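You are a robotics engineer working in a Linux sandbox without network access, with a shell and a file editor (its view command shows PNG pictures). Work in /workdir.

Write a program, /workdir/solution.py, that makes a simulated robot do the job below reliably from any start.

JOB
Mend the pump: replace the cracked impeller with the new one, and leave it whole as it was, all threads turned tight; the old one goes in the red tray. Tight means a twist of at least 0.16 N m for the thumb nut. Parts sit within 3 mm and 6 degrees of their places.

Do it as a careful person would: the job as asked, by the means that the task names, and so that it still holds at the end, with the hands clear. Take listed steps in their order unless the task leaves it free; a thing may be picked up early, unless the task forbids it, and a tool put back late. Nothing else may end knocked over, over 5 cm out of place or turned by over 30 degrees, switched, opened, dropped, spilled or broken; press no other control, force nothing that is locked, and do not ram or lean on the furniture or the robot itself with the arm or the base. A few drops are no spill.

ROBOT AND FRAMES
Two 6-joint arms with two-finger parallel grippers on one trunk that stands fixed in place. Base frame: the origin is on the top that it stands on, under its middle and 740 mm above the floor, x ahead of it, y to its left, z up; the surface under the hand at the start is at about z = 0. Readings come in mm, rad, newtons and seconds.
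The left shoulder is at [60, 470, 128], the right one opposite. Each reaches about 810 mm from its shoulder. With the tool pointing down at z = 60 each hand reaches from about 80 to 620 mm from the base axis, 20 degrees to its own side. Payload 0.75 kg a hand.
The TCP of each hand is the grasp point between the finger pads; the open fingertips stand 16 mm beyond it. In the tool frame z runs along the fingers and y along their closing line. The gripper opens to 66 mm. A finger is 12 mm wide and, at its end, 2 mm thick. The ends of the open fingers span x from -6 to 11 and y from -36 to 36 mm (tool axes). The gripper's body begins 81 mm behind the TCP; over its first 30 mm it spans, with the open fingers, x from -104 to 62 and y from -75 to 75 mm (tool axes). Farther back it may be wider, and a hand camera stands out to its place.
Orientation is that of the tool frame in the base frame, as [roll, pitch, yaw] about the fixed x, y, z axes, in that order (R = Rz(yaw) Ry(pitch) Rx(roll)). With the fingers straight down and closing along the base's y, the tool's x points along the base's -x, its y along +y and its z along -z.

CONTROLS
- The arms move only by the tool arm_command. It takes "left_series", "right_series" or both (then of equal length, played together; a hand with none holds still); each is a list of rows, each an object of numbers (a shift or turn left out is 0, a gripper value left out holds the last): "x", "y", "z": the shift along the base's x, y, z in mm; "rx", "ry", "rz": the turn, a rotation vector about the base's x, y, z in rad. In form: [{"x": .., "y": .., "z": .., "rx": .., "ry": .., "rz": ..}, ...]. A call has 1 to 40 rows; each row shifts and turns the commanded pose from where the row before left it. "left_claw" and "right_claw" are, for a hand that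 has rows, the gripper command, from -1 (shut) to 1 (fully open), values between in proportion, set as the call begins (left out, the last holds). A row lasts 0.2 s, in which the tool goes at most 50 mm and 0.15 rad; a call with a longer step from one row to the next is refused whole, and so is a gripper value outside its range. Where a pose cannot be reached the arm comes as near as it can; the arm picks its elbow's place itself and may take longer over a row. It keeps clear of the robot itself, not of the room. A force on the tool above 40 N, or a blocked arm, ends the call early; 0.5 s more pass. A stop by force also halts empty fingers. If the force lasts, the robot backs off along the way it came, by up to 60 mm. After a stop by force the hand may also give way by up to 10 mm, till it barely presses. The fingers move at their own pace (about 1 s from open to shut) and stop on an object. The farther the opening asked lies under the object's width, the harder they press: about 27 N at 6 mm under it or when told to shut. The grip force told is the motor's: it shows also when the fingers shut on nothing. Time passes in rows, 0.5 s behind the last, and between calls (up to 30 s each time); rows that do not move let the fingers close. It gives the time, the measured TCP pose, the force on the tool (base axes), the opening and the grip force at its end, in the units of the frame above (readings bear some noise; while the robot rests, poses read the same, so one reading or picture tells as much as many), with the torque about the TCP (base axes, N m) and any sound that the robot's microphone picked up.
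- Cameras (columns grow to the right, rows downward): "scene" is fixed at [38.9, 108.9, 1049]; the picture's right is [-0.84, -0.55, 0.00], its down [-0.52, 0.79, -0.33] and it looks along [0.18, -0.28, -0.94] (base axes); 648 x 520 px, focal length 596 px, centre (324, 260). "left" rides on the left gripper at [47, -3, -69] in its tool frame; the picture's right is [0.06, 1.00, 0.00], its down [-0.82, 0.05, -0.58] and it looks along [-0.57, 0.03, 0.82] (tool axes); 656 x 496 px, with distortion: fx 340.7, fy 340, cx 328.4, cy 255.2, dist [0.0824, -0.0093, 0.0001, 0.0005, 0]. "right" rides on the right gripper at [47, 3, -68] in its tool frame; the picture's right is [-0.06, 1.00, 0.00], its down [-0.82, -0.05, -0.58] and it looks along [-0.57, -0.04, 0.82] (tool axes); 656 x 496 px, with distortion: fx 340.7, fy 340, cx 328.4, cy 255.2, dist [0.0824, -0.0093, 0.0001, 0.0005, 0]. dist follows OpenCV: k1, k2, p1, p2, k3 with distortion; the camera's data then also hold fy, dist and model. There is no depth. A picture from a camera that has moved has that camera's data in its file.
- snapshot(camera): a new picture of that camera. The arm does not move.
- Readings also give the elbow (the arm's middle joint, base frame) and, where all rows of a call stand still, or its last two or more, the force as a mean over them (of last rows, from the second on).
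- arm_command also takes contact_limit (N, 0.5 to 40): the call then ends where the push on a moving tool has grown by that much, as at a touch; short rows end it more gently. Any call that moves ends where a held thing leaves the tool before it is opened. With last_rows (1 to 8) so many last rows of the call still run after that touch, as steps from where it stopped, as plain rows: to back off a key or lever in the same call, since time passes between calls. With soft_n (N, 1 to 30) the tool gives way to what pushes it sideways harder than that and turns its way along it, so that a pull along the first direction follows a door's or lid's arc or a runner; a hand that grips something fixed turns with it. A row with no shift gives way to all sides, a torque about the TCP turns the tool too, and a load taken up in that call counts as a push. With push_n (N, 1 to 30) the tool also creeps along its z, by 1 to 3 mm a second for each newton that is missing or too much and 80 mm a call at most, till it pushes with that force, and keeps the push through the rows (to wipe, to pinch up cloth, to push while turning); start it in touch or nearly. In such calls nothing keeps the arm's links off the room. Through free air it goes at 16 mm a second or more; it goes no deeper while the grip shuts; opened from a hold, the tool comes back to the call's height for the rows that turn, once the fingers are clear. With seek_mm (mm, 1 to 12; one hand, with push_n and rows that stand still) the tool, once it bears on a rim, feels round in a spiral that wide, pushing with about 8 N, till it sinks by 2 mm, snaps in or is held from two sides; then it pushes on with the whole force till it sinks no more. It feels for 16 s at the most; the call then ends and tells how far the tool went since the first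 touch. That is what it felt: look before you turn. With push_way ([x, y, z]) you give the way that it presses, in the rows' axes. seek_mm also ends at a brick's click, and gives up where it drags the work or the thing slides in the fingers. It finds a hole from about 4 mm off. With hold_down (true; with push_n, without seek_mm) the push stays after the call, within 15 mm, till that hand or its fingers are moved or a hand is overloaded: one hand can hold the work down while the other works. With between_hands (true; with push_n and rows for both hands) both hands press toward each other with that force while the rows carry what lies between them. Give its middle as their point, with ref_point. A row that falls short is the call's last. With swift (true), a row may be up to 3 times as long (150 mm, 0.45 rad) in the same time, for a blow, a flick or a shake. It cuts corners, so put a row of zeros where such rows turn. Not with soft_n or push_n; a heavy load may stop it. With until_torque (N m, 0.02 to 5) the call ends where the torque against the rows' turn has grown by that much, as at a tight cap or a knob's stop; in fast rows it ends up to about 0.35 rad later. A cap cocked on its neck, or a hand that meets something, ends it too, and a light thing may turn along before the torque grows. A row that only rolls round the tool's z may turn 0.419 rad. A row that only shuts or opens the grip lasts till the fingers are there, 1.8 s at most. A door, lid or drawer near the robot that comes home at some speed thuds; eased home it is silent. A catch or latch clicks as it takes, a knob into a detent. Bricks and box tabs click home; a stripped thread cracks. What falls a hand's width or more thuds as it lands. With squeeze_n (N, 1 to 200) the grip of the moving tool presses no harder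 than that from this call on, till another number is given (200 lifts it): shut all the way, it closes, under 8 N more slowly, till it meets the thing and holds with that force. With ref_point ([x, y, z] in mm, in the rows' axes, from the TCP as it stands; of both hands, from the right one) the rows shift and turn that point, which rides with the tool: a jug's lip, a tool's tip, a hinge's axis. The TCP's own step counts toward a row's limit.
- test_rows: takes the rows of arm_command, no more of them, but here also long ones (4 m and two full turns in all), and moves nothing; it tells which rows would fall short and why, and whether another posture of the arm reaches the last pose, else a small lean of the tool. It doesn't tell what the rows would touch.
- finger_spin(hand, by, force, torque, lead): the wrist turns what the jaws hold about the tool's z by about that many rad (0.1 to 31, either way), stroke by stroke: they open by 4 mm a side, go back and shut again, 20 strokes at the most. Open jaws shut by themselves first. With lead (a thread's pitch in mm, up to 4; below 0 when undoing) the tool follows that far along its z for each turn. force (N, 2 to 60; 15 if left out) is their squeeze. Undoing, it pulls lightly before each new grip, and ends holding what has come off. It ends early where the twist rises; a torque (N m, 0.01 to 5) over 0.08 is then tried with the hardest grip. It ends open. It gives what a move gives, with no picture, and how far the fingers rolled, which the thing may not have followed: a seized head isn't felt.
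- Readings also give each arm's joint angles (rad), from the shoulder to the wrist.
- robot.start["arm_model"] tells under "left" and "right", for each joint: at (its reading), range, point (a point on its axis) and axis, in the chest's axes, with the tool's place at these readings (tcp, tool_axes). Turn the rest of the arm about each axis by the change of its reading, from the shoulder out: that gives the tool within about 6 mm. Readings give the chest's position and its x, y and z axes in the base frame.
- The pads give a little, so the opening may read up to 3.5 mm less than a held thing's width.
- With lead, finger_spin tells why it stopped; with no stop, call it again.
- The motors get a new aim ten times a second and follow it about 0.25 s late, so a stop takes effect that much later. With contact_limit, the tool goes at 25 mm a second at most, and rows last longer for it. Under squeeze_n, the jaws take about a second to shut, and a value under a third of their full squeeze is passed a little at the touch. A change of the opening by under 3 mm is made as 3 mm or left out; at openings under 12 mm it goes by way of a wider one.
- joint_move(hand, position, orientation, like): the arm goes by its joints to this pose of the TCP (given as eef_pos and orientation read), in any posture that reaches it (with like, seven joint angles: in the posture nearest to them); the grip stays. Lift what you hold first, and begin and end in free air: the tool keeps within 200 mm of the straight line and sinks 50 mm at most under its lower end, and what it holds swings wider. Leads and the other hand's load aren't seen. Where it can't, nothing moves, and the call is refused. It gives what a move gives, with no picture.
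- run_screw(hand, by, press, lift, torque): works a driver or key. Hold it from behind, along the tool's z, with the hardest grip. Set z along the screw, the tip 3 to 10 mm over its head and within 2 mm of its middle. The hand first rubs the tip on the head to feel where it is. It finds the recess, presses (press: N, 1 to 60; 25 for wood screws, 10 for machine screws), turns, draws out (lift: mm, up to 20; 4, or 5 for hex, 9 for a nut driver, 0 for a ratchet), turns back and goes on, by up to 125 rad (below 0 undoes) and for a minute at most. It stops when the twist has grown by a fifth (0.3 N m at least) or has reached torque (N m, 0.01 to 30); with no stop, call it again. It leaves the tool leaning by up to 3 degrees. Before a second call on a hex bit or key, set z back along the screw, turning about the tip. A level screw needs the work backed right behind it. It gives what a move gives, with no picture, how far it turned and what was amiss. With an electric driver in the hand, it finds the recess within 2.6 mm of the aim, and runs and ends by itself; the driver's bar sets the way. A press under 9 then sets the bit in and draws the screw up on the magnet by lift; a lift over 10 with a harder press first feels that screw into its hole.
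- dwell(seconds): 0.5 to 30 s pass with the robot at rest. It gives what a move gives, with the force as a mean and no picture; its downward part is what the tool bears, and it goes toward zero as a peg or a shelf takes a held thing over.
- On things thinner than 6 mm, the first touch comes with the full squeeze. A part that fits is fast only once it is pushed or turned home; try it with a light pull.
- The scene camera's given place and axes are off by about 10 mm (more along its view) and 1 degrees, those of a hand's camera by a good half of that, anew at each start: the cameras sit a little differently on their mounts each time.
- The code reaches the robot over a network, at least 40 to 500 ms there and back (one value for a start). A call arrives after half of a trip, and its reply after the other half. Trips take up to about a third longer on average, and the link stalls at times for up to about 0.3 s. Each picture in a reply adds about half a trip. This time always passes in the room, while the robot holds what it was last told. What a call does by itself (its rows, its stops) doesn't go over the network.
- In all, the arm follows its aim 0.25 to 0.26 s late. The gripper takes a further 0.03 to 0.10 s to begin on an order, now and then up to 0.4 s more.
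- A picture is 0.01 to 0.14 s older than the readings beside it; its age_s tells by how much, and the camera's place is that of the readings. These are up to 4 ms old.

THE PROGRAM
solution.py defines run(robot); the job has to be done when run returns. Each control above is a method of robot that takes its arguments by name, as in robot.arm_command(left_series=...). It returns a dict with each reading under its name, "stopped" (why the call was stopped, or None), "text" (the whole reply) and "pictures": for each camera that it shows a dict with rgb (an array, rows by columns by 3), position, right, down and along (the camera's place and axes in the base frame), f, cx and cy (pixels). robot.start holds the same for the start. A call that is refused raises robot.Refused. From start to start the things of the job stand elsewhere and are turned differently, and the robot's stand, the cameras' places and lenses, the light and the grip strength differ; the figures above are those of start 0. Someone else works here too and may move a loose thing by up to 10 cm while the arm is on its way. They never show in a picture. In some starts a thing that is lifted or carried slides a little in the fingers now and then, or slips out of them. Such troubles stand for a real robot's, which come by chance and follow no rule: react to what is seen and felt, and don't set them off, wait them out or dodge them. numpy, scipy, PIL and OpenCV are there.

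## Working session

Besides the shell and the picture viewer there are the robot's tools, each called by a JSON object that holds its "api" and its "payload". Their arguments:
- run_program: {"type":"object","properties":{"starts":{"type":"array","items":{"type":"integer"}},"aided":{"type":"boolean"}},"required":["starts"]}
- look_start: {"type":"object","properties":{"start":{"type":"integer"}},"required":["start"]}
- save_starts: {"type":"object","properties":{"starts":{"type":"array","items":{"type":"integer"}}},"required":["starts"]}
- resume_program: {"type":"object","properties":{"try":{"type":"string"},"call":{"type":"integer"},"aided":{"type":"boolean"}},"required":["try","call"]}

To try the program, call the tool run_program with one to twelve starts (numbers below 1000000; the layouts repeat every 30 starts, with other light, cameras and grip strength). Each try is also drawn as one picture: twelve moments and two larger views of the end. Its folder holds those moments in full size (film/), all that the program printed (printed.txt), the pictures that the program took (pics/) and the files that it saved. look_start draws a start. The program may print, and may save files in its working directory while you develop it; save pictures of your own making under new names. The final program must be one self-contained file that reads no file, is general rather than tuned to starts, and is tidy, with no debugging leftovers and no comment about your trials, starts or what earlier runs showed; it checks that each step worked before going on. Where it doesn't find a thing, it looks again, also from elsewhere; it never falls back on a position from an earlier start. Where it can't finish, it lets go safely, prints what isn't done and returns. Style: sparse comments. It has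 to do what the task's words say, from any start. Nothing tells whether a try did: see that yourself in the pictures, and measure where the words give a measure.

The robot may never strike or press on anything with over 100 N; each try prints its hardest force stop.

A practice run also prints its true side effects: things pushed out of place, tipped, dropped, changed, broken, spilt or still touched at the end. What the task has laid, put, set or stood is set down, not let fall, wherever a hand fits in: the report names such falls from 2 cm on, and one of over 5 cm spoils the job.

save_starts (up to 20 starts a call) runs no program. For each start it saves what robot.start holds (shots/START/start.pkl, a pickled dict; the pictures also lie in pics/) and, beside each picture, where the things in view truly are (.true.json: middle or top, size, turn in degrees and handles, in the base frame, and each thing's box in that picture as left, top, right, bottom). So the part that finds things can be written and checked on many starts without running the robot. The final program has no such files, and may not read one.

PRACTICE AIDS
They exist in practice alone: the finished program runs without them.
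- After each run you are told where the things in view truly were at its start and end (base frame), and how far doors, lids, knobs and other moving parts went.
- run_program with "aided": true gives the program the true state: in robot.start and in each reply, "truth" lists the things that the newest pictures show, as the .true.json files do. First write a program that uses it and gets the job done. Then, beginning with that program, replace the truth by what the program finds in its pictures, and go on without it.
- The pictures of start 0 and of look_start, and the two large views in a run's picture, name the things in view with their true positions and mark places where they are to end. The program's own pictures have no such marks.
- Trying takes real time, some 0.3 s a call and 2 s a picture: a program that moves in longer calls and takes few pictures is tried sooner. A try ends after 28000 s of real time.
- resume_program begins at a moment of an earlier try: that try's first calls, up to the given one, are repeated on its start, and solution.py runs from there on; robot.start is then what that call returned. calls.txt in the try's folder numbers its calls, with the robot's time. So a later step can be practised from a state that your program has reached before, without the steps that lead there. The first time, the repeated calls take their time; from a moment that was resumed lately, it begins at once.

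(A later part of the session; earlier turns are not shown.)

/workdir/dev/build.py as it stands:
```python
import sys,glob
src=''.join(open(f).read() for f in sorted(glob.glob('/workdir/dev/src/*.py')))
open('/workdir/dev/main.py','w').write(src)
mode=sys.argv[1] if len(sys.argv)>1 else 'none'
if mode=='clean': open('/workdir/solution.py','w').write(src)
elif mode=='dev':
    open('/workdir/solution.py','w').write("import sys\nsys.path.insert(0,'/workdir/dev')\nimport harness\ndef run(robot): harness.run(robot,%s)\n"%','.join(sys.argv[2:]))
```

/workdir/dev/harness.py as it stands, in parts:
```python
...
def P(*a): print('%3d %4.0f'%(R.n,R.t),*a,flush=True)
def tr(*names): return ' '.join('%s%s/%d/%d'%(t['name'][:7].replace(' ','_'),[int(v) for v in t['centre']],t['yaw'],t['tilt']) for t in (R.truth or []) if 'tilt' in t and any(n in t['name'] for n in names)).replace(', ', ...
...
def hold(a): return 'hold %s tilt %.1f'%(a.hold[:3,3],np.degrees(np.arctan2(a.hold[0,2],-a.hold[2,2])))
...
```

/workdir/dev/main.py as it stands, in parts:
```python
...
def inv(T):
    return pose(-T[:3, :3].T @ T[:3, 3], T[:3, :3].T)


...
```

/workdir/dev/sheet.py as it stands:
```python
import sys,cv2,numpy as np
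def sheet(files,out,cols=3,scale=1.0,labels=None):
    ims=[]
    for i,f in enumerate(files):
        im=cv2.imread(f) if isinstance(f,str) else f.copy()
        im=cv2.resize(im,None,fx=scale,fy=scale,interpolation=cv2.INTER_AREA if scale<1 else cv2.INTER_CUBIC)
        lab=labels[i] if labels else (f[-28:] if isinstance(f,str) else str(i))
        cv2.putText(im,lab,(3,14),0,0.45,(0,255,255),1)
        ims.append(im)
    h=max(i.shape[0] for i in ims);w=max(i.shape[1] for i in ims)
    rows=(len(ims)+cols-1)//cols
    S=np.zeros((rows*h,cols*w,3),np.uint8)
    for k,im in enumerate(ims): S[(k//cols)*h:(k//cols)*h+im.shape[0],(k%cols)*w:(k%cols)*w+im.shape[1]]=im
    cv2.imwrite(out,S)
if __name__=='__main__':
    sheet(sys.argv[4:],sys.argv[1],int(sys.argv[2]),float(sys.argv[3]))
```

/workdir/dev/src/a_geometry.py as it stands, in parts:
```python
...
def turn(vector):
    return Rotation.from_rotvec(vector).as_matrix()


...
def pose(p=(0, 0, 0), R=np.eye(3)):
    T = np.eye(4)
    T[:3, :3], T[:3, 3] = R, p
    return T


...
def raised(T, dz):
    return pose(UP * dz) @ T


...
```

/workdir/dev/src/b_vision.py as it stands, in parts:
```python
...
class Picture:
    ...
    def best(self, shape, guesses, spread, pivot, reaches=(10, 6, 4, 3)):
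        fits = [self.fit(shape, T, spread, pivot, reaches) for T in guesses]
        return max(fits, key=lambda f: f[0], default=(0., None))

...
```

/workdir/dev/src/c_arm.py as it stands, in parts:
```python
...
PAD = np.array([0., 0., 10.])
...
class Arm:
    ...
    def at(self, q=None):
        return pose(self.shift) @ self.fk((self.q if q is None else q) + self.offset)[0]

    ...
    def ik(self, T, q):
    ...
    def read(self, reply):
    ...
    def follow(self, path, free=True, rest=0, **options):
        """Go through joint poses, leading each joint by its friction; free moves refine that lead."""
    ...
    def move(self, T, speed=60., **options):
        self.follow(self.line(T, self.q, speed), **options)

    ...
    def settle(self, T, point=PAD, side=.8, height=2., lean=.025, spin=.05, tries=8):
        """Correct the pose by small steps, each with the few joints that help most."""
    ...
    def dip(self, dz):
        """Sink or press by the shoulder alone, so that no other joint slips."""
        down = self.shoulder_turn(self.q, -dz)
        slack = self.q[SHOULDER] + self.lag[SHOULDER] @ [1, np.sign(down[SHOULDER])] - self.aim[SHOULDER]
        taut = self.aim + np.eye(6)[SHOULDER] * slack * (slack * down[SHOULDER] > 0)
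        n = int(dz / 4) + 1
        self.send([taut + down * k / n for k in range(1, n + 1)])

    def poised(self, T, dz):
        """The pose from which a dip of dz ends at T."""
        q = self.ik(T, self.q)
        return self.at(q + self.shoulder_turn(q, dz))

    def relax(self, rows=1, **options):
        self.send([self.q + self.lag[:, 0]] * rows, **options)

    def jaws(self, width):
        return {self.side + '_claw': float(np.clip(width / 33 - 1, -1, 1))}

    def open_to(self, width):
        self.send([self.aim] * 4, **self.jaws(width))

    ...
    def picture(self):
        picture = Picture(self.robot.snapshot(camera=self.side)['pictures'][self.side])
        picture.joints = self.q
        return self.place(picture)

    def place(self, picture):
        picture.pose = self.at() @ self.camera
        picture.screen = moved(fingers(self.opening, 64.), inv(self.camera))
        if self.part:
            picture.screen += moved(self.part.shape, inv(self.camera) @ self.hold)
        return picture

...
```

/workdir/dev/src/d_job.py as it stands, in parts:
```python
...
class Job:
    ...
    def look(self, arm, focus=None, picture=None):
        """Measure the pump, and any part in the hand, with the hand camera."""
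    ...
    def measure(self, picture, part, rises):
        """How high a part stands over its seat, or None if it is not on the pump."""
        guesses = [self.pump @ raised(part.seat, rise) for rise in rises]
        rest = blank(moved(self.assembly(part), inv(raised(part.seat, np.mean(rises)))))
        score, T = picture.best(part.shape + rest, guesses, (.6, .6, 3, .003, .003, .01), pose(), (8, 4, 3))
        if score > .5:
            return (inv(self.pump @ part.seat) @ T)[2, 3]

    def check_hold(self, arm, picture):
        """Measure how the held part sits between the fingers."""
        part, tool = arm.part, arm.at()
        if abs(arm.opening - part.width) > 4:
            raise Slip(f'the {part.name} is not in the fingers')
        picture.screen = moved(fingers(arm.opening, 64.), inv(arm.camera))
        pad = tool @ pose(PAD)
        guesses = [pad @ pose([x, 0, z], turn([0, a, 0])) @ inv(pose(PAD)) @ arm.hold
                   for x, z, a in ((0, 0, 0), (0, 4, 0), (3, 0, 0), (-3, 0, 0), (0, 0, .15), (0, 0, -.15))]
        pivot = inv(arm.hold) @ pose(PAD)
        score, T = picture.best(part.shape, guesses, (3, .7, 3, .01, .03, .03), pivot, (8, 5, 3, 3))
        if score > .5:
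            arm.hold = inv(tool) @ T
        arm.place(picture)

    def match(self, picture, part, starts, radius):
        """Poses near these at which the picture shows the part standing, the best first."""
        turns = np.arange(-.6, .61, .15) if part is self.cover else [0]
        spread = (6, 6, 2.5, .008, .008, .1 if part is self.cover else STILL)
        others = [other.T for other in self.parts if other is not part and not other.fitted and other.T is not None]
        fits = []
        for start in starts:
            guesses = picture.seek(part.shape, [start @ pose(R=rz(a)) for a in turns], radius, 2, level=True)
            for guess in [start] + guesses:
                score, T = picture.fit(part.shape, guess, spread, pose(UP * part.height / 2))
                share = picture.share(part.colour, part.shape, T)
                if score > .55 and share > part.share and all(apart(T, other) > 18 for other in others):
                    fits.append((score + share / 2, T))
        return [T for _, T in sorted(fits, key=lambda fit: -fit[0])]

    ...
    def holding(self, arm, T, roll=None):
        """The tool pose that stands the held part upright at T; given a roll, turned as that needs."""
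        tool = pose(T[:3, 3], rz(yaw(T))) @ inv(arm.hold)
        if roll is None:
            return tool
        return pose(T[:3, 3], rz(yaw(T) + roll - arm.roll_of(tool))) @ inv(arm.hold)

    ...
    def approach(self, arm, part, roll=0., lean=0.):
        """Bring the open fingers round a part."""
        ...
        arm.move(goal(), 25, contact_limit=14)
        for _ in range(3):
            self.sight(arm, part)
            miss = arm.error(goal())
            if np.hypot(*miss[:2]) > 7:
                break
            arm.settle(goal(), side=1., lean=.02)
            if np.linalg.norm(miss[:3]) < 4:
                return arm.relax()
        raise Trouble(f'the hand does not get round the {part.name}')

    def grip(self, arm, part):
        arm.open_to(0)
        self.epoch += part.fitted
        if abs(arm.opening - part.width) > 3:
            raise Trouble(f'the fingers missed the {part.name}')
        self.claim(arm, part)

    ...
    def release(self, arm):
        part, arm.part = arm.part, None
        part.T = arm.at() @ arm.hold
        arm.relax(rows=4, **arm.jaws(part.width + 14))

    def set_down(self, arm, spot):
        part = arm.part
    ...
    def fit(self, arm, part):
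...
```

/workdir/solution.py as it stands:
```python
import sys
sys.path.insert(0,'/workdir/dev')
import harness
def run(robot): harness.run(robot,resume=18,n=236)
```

```bash
cd /workdir && cut -c1-195 runs/019_start3/printed.txt | sed -n '1,75p'; python dev/lv.py 19 4 .6 236-303
```

```text
236  467 == fit shaft cap
236  467   approach
237  471    travel [ 72.8 215.7  93. ] err [-0.7  0.7 -1.1  0.6  0.2  0.3] push 2.4
238  471    match shaft cap [ 72.7 215.6  -0.7] yaw -65 sc 0.91 share 0.82 shaft_c[80,216,7]/-64/0
238  471    roomy -1.2
239  474    travel [ 72.6 215.6  93.8] err [ 1.6  0.7 -0.5 -0.  -0.2  0.3] push -1.3
240  474    match shaft cap [ 71.8 215.6  -1.3] yaw -65 sc 0.94 share 0.84 shaft_c[80,216,7]/-64/0
241  477    move [ 71.8 215.6  41.7] err [ 0.4  0.8 -0.6 -0.  -0.2  0.2] push 1.7
242  480    move [ 71.8 215.6  17.7] err [ 0.5  0.9 -0.   0.  -0.2  0.1] push 2.3
243  480    match shaft cap [ 71.  215.8  -0.5] yaw -65 sc 0.81 share 0.89 shaft_c[80,216,7]/-64/0
244  481    settle 1 [-0.3  1.2  0.8  0.  -0.2 -0.1] -> [-0.3 -0.5 -0.9 -0.1 -0.1 -0.1]
245  482   grip
246  484   lift
247  486    move [ 71.5 216.   44.8] err [ 0.1  1.2 -1.4  0.4 -0.   0.1] push -2.9
248  486    check_hold sc 1.00 hold [-0.3 -0.  20. ] tilt -0.5 op 13.9 shaft_c[80,214,34]/-64/0
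248  486   insert
249  492    travel [193.   54.8 141.9] err [-0.5 -1.4  2.2 -0.4  0.   0.3] push -1.3
250  492    check_hold sc 1.00 hold [-0.2  0.1 21.5] tilt -8.7 op 13.9 shaft_c[203,57,127]/19/0
250  492    look l sc 0.85 [193.3  55.1  -0.1] yaw -50.2 tilt 0.4 tcp [193.6  56.3 139.7] drain_p[207,59,49]/-49/0
251  494    move [192.6  57.8 125.1] err [ 0.5 -0.2  2.3 -0.3  0.  -0. ] push 0.4
259  503    settle 8 [ 0.5 -0.2  2.3 -0.3  0.  -0. ] -> [ 0.3  0.7  0.3  0.4  0.2 -0.4]
260  503    check_hold sc 0.97 hold [-0.5  0.1 21.8] tilt -8.5 op 13.9 shaft_c[202,56,112]/21/10
260  503    look l sc 0.80 [194.1  54.8  -0.1] yaw -50.1 tilt 0.5 tcp [192.2  57.1 124.8] drain_p[207,59,49]/-49/0
261  505    dip 7.5 z 118.0 push 0.5 op 13.9
262  506    dip 2.5 z 115.5 push 0.4 op 13.9
263  507    dip 2.5 z 114.7 push 3.3 op 13.9
264  508    dip 2.5 z 112.2 push 2.0 op 13.9
265  509    dip 5.0 z 109.2 push 5.8 op 13.9
266  511    dip 5.0 z 108.1 push 10.9 op 13.9
267  512    dip 5.0 z 108.0 push 14.0 op 13.9
268  513    dip 5.0 z 107.7 push 17.3 op 13.9
269  514    dip 5.0 z 107.6 push 21.1 op 13.9
270  516    dip 4.4 z 107.4 push 25.7 op 13.9
271  517    dip 1.8 z 106.9 push 25.5 op 13.9
272  518    dip 1.9 z 106.7 push 27.1 op 13.9
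273  519    dip 1.5 z 106.5 push 26.6 op 13.9
274  520    dip 1.5 z 105.2 push 26.9 op 13.9
275  521    dip 1.5 z 103.0 push 25.8 op 13.9
276  522    dip 1.8 z 102.5 push 27.6 op 13.9
277  523    dip 1.5 z 100.0 push 27.5 op 13.9
278  524    dip 1.5 z 98.3 push 26.6 op 13.9
278  524   release
279  525 !! arm_command ["left joints allow a turn about the tool's z of: [2.967, -2.967]", 'stops so far: 1, the hardest at 40 N', 'stopped in row 2 (left hand): the force on the tool passed its
Trying again: the left arm was stopped.
281  529    move [192.6  55.8 134.2] err [-1.   3.  -7.2  1.2  0.3  0.1] push -2.8
281  529   find_pump
282  532    travel [178.7 102.4 250. ] err [-1.9  1.9 -9.2  1.5  0.5  0.3] push -2.8
283  532    calibrate left 1.00 [ 45.5  -2.5 -61.4] [-34.7  -0.2  86.6] offset [ 0.  -0.3  0.5  1.3  1.6  1.9]
283  532    look l sc 0.88 [196.1  53.6  -1.7] yaw -49.7 tilt 0.4 tcp [180.7 100.2 259.4] drain_p[207,59,49]/-49/0
283  532   approach
284  535    travel [195.3  53.7 151.3] err [-1.1  1.7 -5.9  1.   0.5  0.3] push 1.8
285  535    look l sc 0.89 [193.8  54.1   0.3] yaw -50.0 tilt 0.3 tcp [196.2  52.2 157.2] drain_p[207,59,49]/-49/0
285  535    measure shaft cap sc 0.90 -0.15 believed 0.00 shaft_c[203,56,96]/21/0
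286  538    move [194.   53.6 132.2] err [-0.3  1.1 -4.3  1.   0.   0.2] push 1.1
287  540    move [194.   53.6 108.2] err [-0.9  0.6 -3.1  0.7  0.2  0.3] push 1.7
288  540    look l sc 0.82 [194.   54.2   0.3] yaw -49.9 tilt 0.5 tcp [194.8  53.  111.2] drain_p[207,59,49]/-49/0
288  540    measure shaft cap sc 0.93 -0.64 believed -0.09 shaft_c[203,56,96]/21/0
290  544    settle 2 [-1.5  0.5 -3.3  0.7  0.2  0.2] -> [-0.8 -0.6 -0.9  0.3 -0.   0.3]
291  545   grip
292  546   lift
293  548    move [193.5  53.8 124. ] err [-0.  -0.6  5.9 -0.8 -0.2 -0. ] push -10.6
294  548    check_hold sc 0.97 hold [-0.6 -0.  20.5] tilt -0.1 op 13.9 shaft_c[203,56,105]/21/1
294  548    look l sc 0.83 [193.5  55.3   9.2] yaw -49.9 tilt 0.9 tcp [193.6  53.9 117.9] drain_p[206,60,58]/-49/1
294  548   insert
295  551    travel [193.3  54.1 151.7] err [-1.2 -0.2 11.  -1.6 -0.5  0.4] push -10.1
296  551    check_hold sc 1.00 hold [-0.7  0.1 21.9] tilt -8.3 op 13.9 shaft_c[203,56,128]/21/2
Trying again: the pump is not where it was.
297  553    move [194.6  54.  150.7] err [ 0.   0.   2.9 -0.2 -0.1  0. ] push -11.1
297  553   find_pump
298  556    travel [178.3 102.9 250. ] err [-1.9  3.9  6.1 -1.  -0.1  0. ] push -9.5
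299  556    calibrate left 0.76 [ 45.5  -2.5 -61.4] [-34.7  -0.2  86.6] offset [-0.  -0.   0.2  1.4  1.7  1.8]
300  561    travel [185.8  47.9 250. ] err [-0.3  2.9  4.8 -0.7 -0.4  0.2] push -11.1
301  561    calibrate left 0.76 [ 45.6  -2.4 -61.4] [-34.8  -0.3  86.6] offset [-0.  -0.   0.2  1.4  1.7  1.8]
302  567    travel [154.2 187.4 250. ] err [-2.3  1.7 -0.5  0.1  0.1  0.3] push -6.3
303  567    calibrate left 0.77 [ 45.5  -2.5 -61.3] [-34.7  -0.3  86.6] offset [-0.  -0.   0.2  1.4  1.7  1.8]
```

View /workdir/dev/a.png

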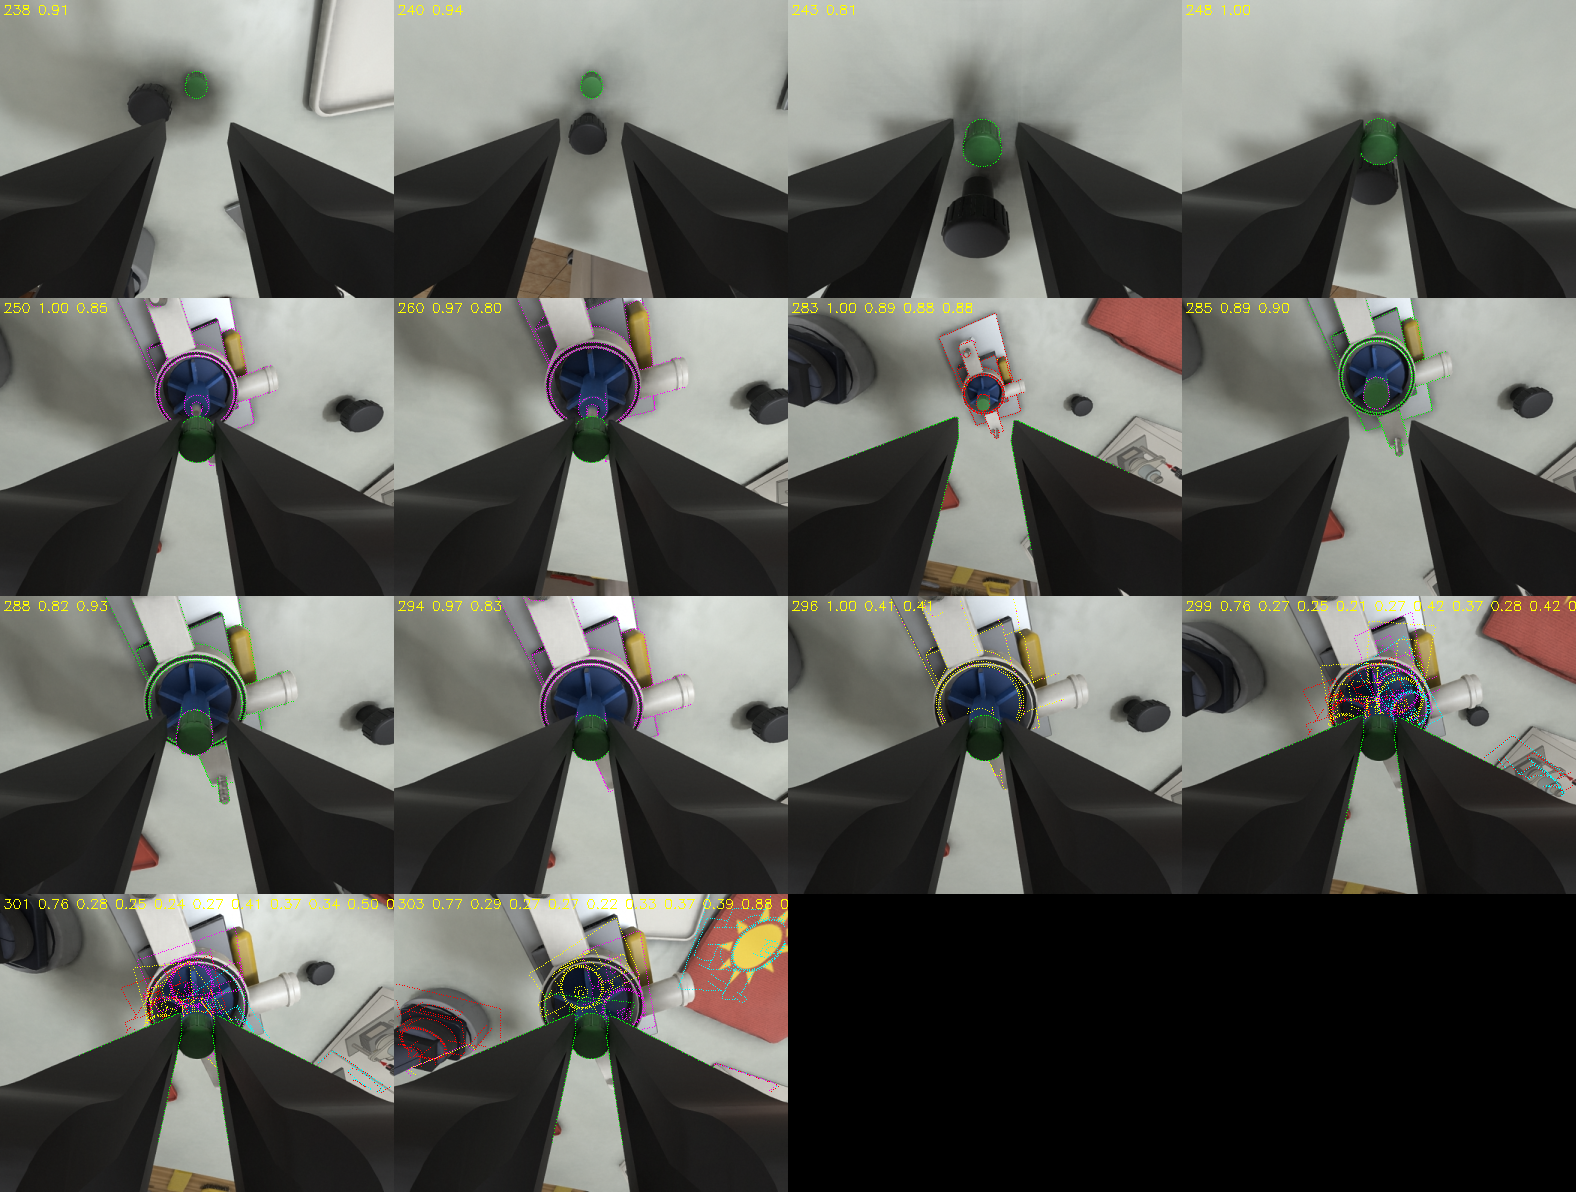

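```bash
cd /workdir && grep -n "" runs/019_start3/printed.txt | grep '!!' | cut -c1-600; python - <<'E'
p='/workdir/dev/src/c_arm.py'; s=open(p).read()
s=s.replace("n = int(dz / 4) + 1","n = int(abs(dz) / 4) + 1")
open(p,'w').write(s)
p='/workdir/dev/src/d_job.py'; s=open(p).read()
a=s.index("        pad = tool @ pose(PAD)\n"); b=s.index("    def match(self")
s=s[:a]+'''        pivot = inv(arm.hold) @ pose(PAD)
        spread = (3, .7, 3, .01, .01 if part is self.cap else .03, .03)
        score, T = picture.fit(part.shape, tool @ arm.hold, spread, pivot, (8, 5, 3, 3))
        if score < .7:
            guesses = [tool @ arm.hold @ pivot @ pose([x, 0, z], turn([0, a, 0])) @ inv(pivot)
                       for x in (-4, 0, 4) for z in (0, 5) for a in (-.2, 0, .2)]
            other = picture.best(part.shape, guesses, spread, pivot, (8, 5, 3, 3))
            if other[0] > score + .1:
                score, T = other
        if score > .5:
            arm.hold = inv(tool) @ T
        arm.place(picture)

'''+s[b:]
s=s.replace('''        arm.relax(rows=4, **arm.jaws(part.width + 14))

    def set_down''','''        arm.relax()
        arm.open_to(part.width + 13)

    def set_down''')
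open(p,'w').write(s)
E
cat > dev/x1.py <<'E'
arm=job.arms[0]; cap=job.cap
def tell(): arm.picture(); P('      TRUTH',tr('drain','cap'))
for trial in range(3):
    job.approach(arm,cap); job.grip(arm,cap); z0=arm.at()[2,3]; G=arm.at()
    for k in range(22):
        arm.dip(-1.5)
        if k%3==2: tell()
        if arm.at()[2,3]>z0+7: break
    tell()
    if arm.push<-7:
        P('pump lifted'); arm.move(G,20,free=False); arm.relax(); tell()
        arm.follow([arm.ik(raised(G,20),arm.q)]); tell(); P(arm.push)
        if arm.push<-7: arm.move(G,20,free=False); job.release(arm); break
    cap.fitted=False; arm.move(raised(G,25)); job.look(arm,cap)
    goal=job.holding(arm,job.pump@raised(cap.seat,8),0.); poised=arm.poised(goal,7); arm.move(poised); job.look(arm,cap)
    goal=job.holding(arm,job.pump@raised(cap.seat,8),0.); poised=arm.poised(goal,7); arm.settle(poised,arm.hold[:3,3],side=.6,height=2.5)
    arm.dip(8)
    for k in range(16):
        arm.dip(2); P('      rise %.1f'%(inv(job.pump@cap.seat)@arm.at()@arm.hold)[2,3])
        if arm.push>5: tell()
        if arm.push>(20,12,8)[trial]: break
    job.release(arm); cap.fitted=True; cap.rise=0.; arm.move(raised(arm.at(),22)); job.measure(job.look(arm,cap),cap,[0,3,6])
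E
python dev/build.py dev resume=17 n=158 script=\'x1.py\'; cat solution.py
```

```text
43:279  525 !! arm_command ["left joints allow a turn about the tool's z of: [2.967, -2.967]", 'stops so far: 1, the hardest at 40 N', 'stopped in row 2 (left hand): the force on the tool passed its limit at 40 N (the readings are from after the stop); the commanded pose is now the measured one']
84:307  580 !! arm_command ["left joints allow a turn about the tool's z of: [2.967, -2.967]", 'stops so far: 2, the hardest at 40 N', 'stopped in row 6 (left hand): the arm was blocked; the commanded pose is now the measured one']
import sys
sys.path.insert(0,'/workdir/dev')
import harness
def run(robot): harness.run(robot,resume=17,n=158,script='x1.py')
```

{"api": "resume_program", "payload": {"try": "017_start3", "call": 158, "aided": true}}

```text
start 3: the program ran to its end; ended at 439 s after 84 calls; force stops 0; side effects: none; picture: runs/020_start3/film.png
truly, at the start (base frame, mm): drain pump middle [207.0, 58.0, 49.0], turned -49.0 degrees; new impeller middle [206.0, 281.0, 20.0], turned -162.0 degrees; pump cover middle [203.0, 55.0, 100.0], turned -49.0 degrees; shaft cap middle [203.0, 55.0, 96.0], turned -49.0 degrees; thumb nut middle [169.0, 94.0, 93.0], turned -49.0 degrees; thumb nut middle [237.0, 15.0, 93.0], turned -49.0 degrees; red tray top [169.0, -221.0, 4.0], turned -51.0 degrees; pump leaflet middle [555.0, -123.0, 133.0], turned -89.0 degrees; small red t-shirt middle [396.0, 254.0, 11.0], its own corners (two of the hem, then the upper outer ends) [[505.0, 281.0, 12.0], [505.0, 207.0, 8.0], [426.0, 188.0, 9.0], [424.0, 319.0, 11.0]], the middle of its top edge [508.0, 259.0, 8.0], 27% lying open; spares tray middle [206.0, 281.0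, 7.0], turned -72.0 degrees; red tray middle [169.0, -221.0, 7.0], turned -51.0 degrees
truly, at the end (base frame, mm): drain pump middle [206.0, 59.0, 49.0], turned -49.0 degrees; pump cover middle [297.0, 434.0, 28.0], turned 12.0 degrees; shaft cap middle [203.0, 56.0, 96.0], turned -49.0 degrees; thumb nut middle [100.0, 168.0, 16.0], turned -179.0 degrees; thumb nut middle [353.0, 75.0, 16.0], turned 97.0 degrees; cracked impeller middle [202.0, 55.0, 73.0], turned -49.0 degrees; red tray top [169.0, -221.0, 4.0], turned -51.0 degrees; spares tray middle [206.0, 281.0, 7.0], turned -72.0 degrees; small red t-shirt middle [396.0, 254.0, 11.0], its own corners (two of the hem, then the upper outer ends) [[505.0, 281.0, 12.0], [505.0, 207.0, 8.0], [426.0, 188.0, 9.0], [424.0, 319.0, 11.0]], the middle of its top edge [508.0, 259.0, 8.0], 27% lying open; red tray middle [169.0, -221.0, 7.0], turned -51.0 degrees; pump leaflet middle [555.0, -123.0, 133.0], turned -89.0 degrees
 20.4 op 13.0
204  396       rise -0.9
205  396       TRUTH drain_p[207,59,49]/-49/0 shaft_c[203,55,96]/-49/0
205  396   release
208  401    move [193.8  54.2 127.8] err [-0.6 -0.6  1.4 -0.4  0.1 -0. ] push -2.8
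209  401    look l sc 0.85 [194.   54.8  -0.3] yaw -50.2 tilt 0.2 tcp [194.4  54.7 126.4] drain_p[207,59,49]/-49/0
209  401    measure shaft cap sc 0.83 0.57 believed 0.00 shaft_c[203,55,96]/-49/0
209  401   approach
210  404    travel [194.   54.4 152.7] err [ 0.3 -0.5  0.1 -0.3 -0.   0.1] push -2.4
211  404    look l sc 0.89 [193.8  54.7  -0.2] yaw -50.2 tilt 0.2 tcp [193.7  54.9 152.5] drain_p[207,59,49]/-49/0
211  404    measure shaft cap sc 0.90 0.07 believed 0.00 shaft_c[203,55,96]/-49/0
212  406    move [194.   54.4 131.8] err [ 0.3 -0.7 -0.1  0.   0.1 -0.1] push 1.0
213  409    move [194.   54.4 107.8] err [-0.4 -0.4  0.2  0.2  0.  -0.1] push 2.0
214  409    look l sc 0.79 [193.6  54.6   0.2] yaw -50.3 tilt 0.3 tcp [194.4  54.8 107.6] drain_p[207,59,49]/-49/0
214  409    measure shaft cap sc 0.95 -0.69 believed 0.04 shaft_c[203,55,96]/-49/0
215  410    settle 1 [-1.2 -0.6  0.1  0.2  0.  -0.2] -> [-0.7 -0.7  0.7  0.1 -0.  -0.1]
216  412   grip
218  415    dip -1.5 z 107.0 push -8.7 op 13.6
219  416    dip -1.5 z 107.2 push -6.4 op 13.6
220  417    dip -1.5 z 107.3 push -7.3 op 13.6
221  417       TRUTH drain_p[207,59,49]/-49/0 shaft_c[203,56,96]/-49/0
222  418    dip -1.5 z 107.6 push -6.9 op 13.6
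223  419    dip -1.5 z 107.6 push -7.9 op 13.6
224  420    dip -1.5 z 108.0 push -8.7 op 13.6
225  420       TRUTH drain_p[207,59,49]/-49/0 shaft_c[203,56,97]/-49/0
226  422    dip -1.5 z 108.3 push -7.9 op 13.6
227  423    dip -1.5 z 108.5 push -8.2 op 13.6
228  424    dip -1.5 z 108.8 push -8.2 op 13.6
229  424       TRUTH drain_p[208,59,51]/-49/0 shaft_c[204,56,98]/-49/0
230  426    dip -1.5 z 110.8 push -8.2 op 13.6
231  427    dip -1.5 z 111.1 push -8.5 op 13.6
232  428    dip -1.5 z 114.7 push -8.9 op 13.6
233  428       TRUTH drain_p[208,58,56]/-49/1 shaft_c[204,56,104]/-49/1
234  428       TRUTH drain_p[208,58,56]/-49/1 shaft_c[204,56,104]/-49/1
234  428 pump lifted
235  431    move [193.5  54.8 106.9] err [0.5 0.4 0.2 0.1 0.  0.3] push 1.9
237  432       TRUTH drain_p[207,58,49]/-49/0 shaft_c[203,55,96]/-49/0
239  433       TRUTH drain_p[206,61,60]/-49/1 shaft_c[203,57,107]/-49/1
239  433 -10.3
240  436    move [193.5  54.8 106.9] err [-0.2 -1.1 -0.4 -0.1 -0.2 -0.3] push -5.9
240  436   release
242  439 end; real 126 s, pictures 25 todo 7
```

```bash
cd /workdir && cut -c1-165 runs/020_start3/printed.txt | sed -n '8,64p'; grep -n -i -B2 -A6 "cap" runs/010_start3/printed.txt | cut -c1-200 | tail -30
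```

```text
163  355    measure shaft cap sc 0.91 -0.62 believed 0.09 shaft_c[203,55,96]/-49/0
165  358    settle 2 [-1.4 -0.6 -0.  -0.1  0.3 -0.2] -> [ 0.8  0.2  1.2  0.2  0.2 -0.1]
166  359   grip
168  362    dip -1.5 z 107.3 push -0.9 op 13.0
169  364    dip -1.5 z 107.7 push -1.4 op 13.0
170  365    dip -1.5 z 110.5 push -0.3 op 13.0
171  365       TRUTH drain_p[207,59,49]/-49/0 shaft_c[203,55,100]/-49/1
172  366    dip -1.5 z 111.7 push -1.7 op 13.0
173  367    dip -1.5 z 112.7 push -2.1 op 13.0
174  368    dip -1.5 z 114.7 push -0.3 op 13.0
175  368       TRUTH drain_p[207,59,49]/-49/0 shaft_c[202,55,104]/-49/1
176  368       TRUTH drain_p[207,59,49]/-49/0 shaft_c[202,55,105]/-49/1
177  371    move [193.2  54.5 132. ] err [-0.1 -0.4  0.9 -0.2 -0.   0.1] push -2.5
178  371    check_hold sc 0.91 hold [-0.3 -0.  18. ] tilt -0.2 op 13.0 shaft_c[202,56,121]/-49/0
178  371    look l sc 0.82 [193.6  55.4  -0.2] yaw -50.2 tilt 0.6 tcp [193.3  54.8 131.1] drain_p[207,59,49]/-49/0
179  373    move [194.   54.7 121.8] err [ 0.4 -0.8  1.4 -0.3 -0.  -0. ] push 0.6
180  373    check_hold sc 0.82 hold [-0.2  0.  17.9] tilt -0.2 op 13.0 shaft_c[203,57,110]/-49/1
180  373    look l sc 0.79 [194.4  54.8  -0.1] yaw -50.2 tilt 0.6 tcp [193.5  55.4 120.4] drain_p[207,59,49]/-49/0
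184  378    settle 4 [-0.  -1.2  1.3 -0.3 -0.  -0.1] -> [ 0.1  0.2  0.9  0.4  0.1 -0. ]
185  379    dip 8.0 z 113.1 push 1.3 op 13.0
186  380    dip 2.0 z 110.4 push 1.0 op 13.0
186  380       rise 3.6
187  382    dip 2.0 z 109.6 push 1.2 op 13.0
187  382       rise 2.8
188  383    dip 2.0 z 107.2 push 3.1 op 13.0
188  383       rise 0.4
189  384    dip 2.0 z 107.1 push 4.3 op 13.0
189  384       rise 0.3
190  385    dip 2.0 z 107.1 push 6.5 op 13.0
190  385       rise 0.3
191  385       TRUTH drain_p[207,59,49]/-49/0 shaft_c[203,55,97]/-49/0
192  386    dip 2.0 z 106.1 push 7.4 op 13.0
192  386       rise -0.7
193  386       TRUTH drain_p[207,59,49]/-49/0 shaft_c[203,55,96]/-50/0
194  388    dip 2.0 z 106.0 push 10.0 op 13.0
194  388       rise -0.7
195  388       TRUTH drain_p[207,59,49]/-49/0 shaft_c[203,55,96]/-50/0
196  390    dip 2.0 z 105.9 push 13.6 op 13.0
196  390       rise -0.8
197  390       TRUTH drain_p[207,59,49]/-49/0 shaft_c[203,55,96]/-50/0
198  391    dip 2.0 z 105.9 push 13.7 op 13.0
198  391       rise -0.8
199  391       TRUTH drain_p[207,59,49]/-49/0 shaft_c[203,55,96]/-49/0
200  393    dip 2.0 z 105.9 push 17.8 op 13.0
200  393       rise -0.9
201  393       TRUTH drain_p[207,59,49]/-49/0 shaft_c[203,55,96]/-49/0
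202  394    dip 2.0 z 105.8 push 16.8 op 13.0
202  394       rise -0.9
203  394       TRUTH drain_p[207,59,49]/-49/0 shaft_c[203,55,96]/-49/0
204  396    dip 2.0 z 105.9 push 20.4 op 13.0
204  396       rise -0.9
205  396       TRUTH drain_p[207,59,49]/-49/0 shaft_c[203,55,96]/-49/0
205  396   release
208  401    move [193.8  54.2 127.8] err [-0.6 -0.6  1.4 -0.4  0.1 -0. ] push -2.8
209  401    look l sc 0.85 [194.   54.8  -0.3] yaw -50.2 tilt 0.2 tcp [194.4  54.7 126.4] drain_p[207,59,49]/-49/0
209  401    measure shaft cap sc 0.83 0.57 believed 0.00 shaft_c[203,55,96]/-49/0
209  401   approach
11-210 405 open 0.76 [188.82  58.81 138.99] 39.7 [ 0.5 -4.9  1.1] drain p[202, 58, 49]/-51/0 pump co[86, 164, 28]/-27/0 shaft c[198, 55, 96]/-51/0 cracked[197, 55, 73]/-51/0
12-212 409 open 0.72 [185.97  58.15 128.7 ] 39.7 [0.  0.5 1.2] drain p[202, 58, 49]/-51/0 pump co[86, 164, 28]/-27/0 shaft c[198, 55, 96]/-51/0 cracked[197, 55, 73]/-51/0
13:222 422 at cap 0.78 [184.98  59.22 107.59] 39.7 [ 0.5 -2.2 -1.3] drain p[202, 58, 49]/-51/0 pump co[86, 164, 28]/-27/0 shaft c[198, 55, 96]/-51/0 cracked[197, 55, 73]/-51/0
14:224 424 cap gripped 0.78 [186.13  59.66 108.01] 13.6 [ 2.1 -5.1  0.3] drain p[202, 58, 49]/-51/0 pump co[86, 164, 28]/-27/0 shaft c[198, 55, 96]/-50/0 cracked[197, 55, 73]/-51/0
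15-226 427 pull 3 [186.42  58.88 113.64] 13.6 [-0.5  3.1 -3.2] drain p[202, 59, 49]/-51/0 pump co[86, 164, 28]/-27/0 shaft c[198, 54, 102]/-50/0 cracked[197, 55, 73]/-52/0
16-228 428 pull 6 [186.09  58.9  114.36] 13.6 [ 0.3 -1.5 -0.8] drain p[202, 59, 49]/-51/0 pump co[86, 164, 28]/-27/0 shaft c[198, 55, 102]/-50/0 cracked[197, 55, 73]/-52/0
17-230 430 pull 9 [186.36  58.06 119.22] 13.6 [ 1.1 -1.  -2.2] drain p[202, 59, 49]/-51/0 pump co[86, 164, 28]/-27/0 shaft c[198, 53, 107]/-50/1 cracked[197, 55, 73]/-52/0
18-232 432 pull 12 [185.73  59.92 120.63] 13.6 [-2.1  4.1 -0.9] drain p[202, 59, 49]/-51/0 pump co[86, 164, 28]/-27/0 shaft c[198, 55, 108]/-50/0 cracked[197, 55, 73]/-52/0
19-234 434 pull 16 [186.6   60.08 124.2 ] 13.6 [ 0.5  0.5 -2.5] drain p[202, 59, 49]/-51/0 pump co[86, 164, 28]/-27/0 shaft c[198, 56, 112]/-50/0 cracked[197, 55, 73]/-52/0
```

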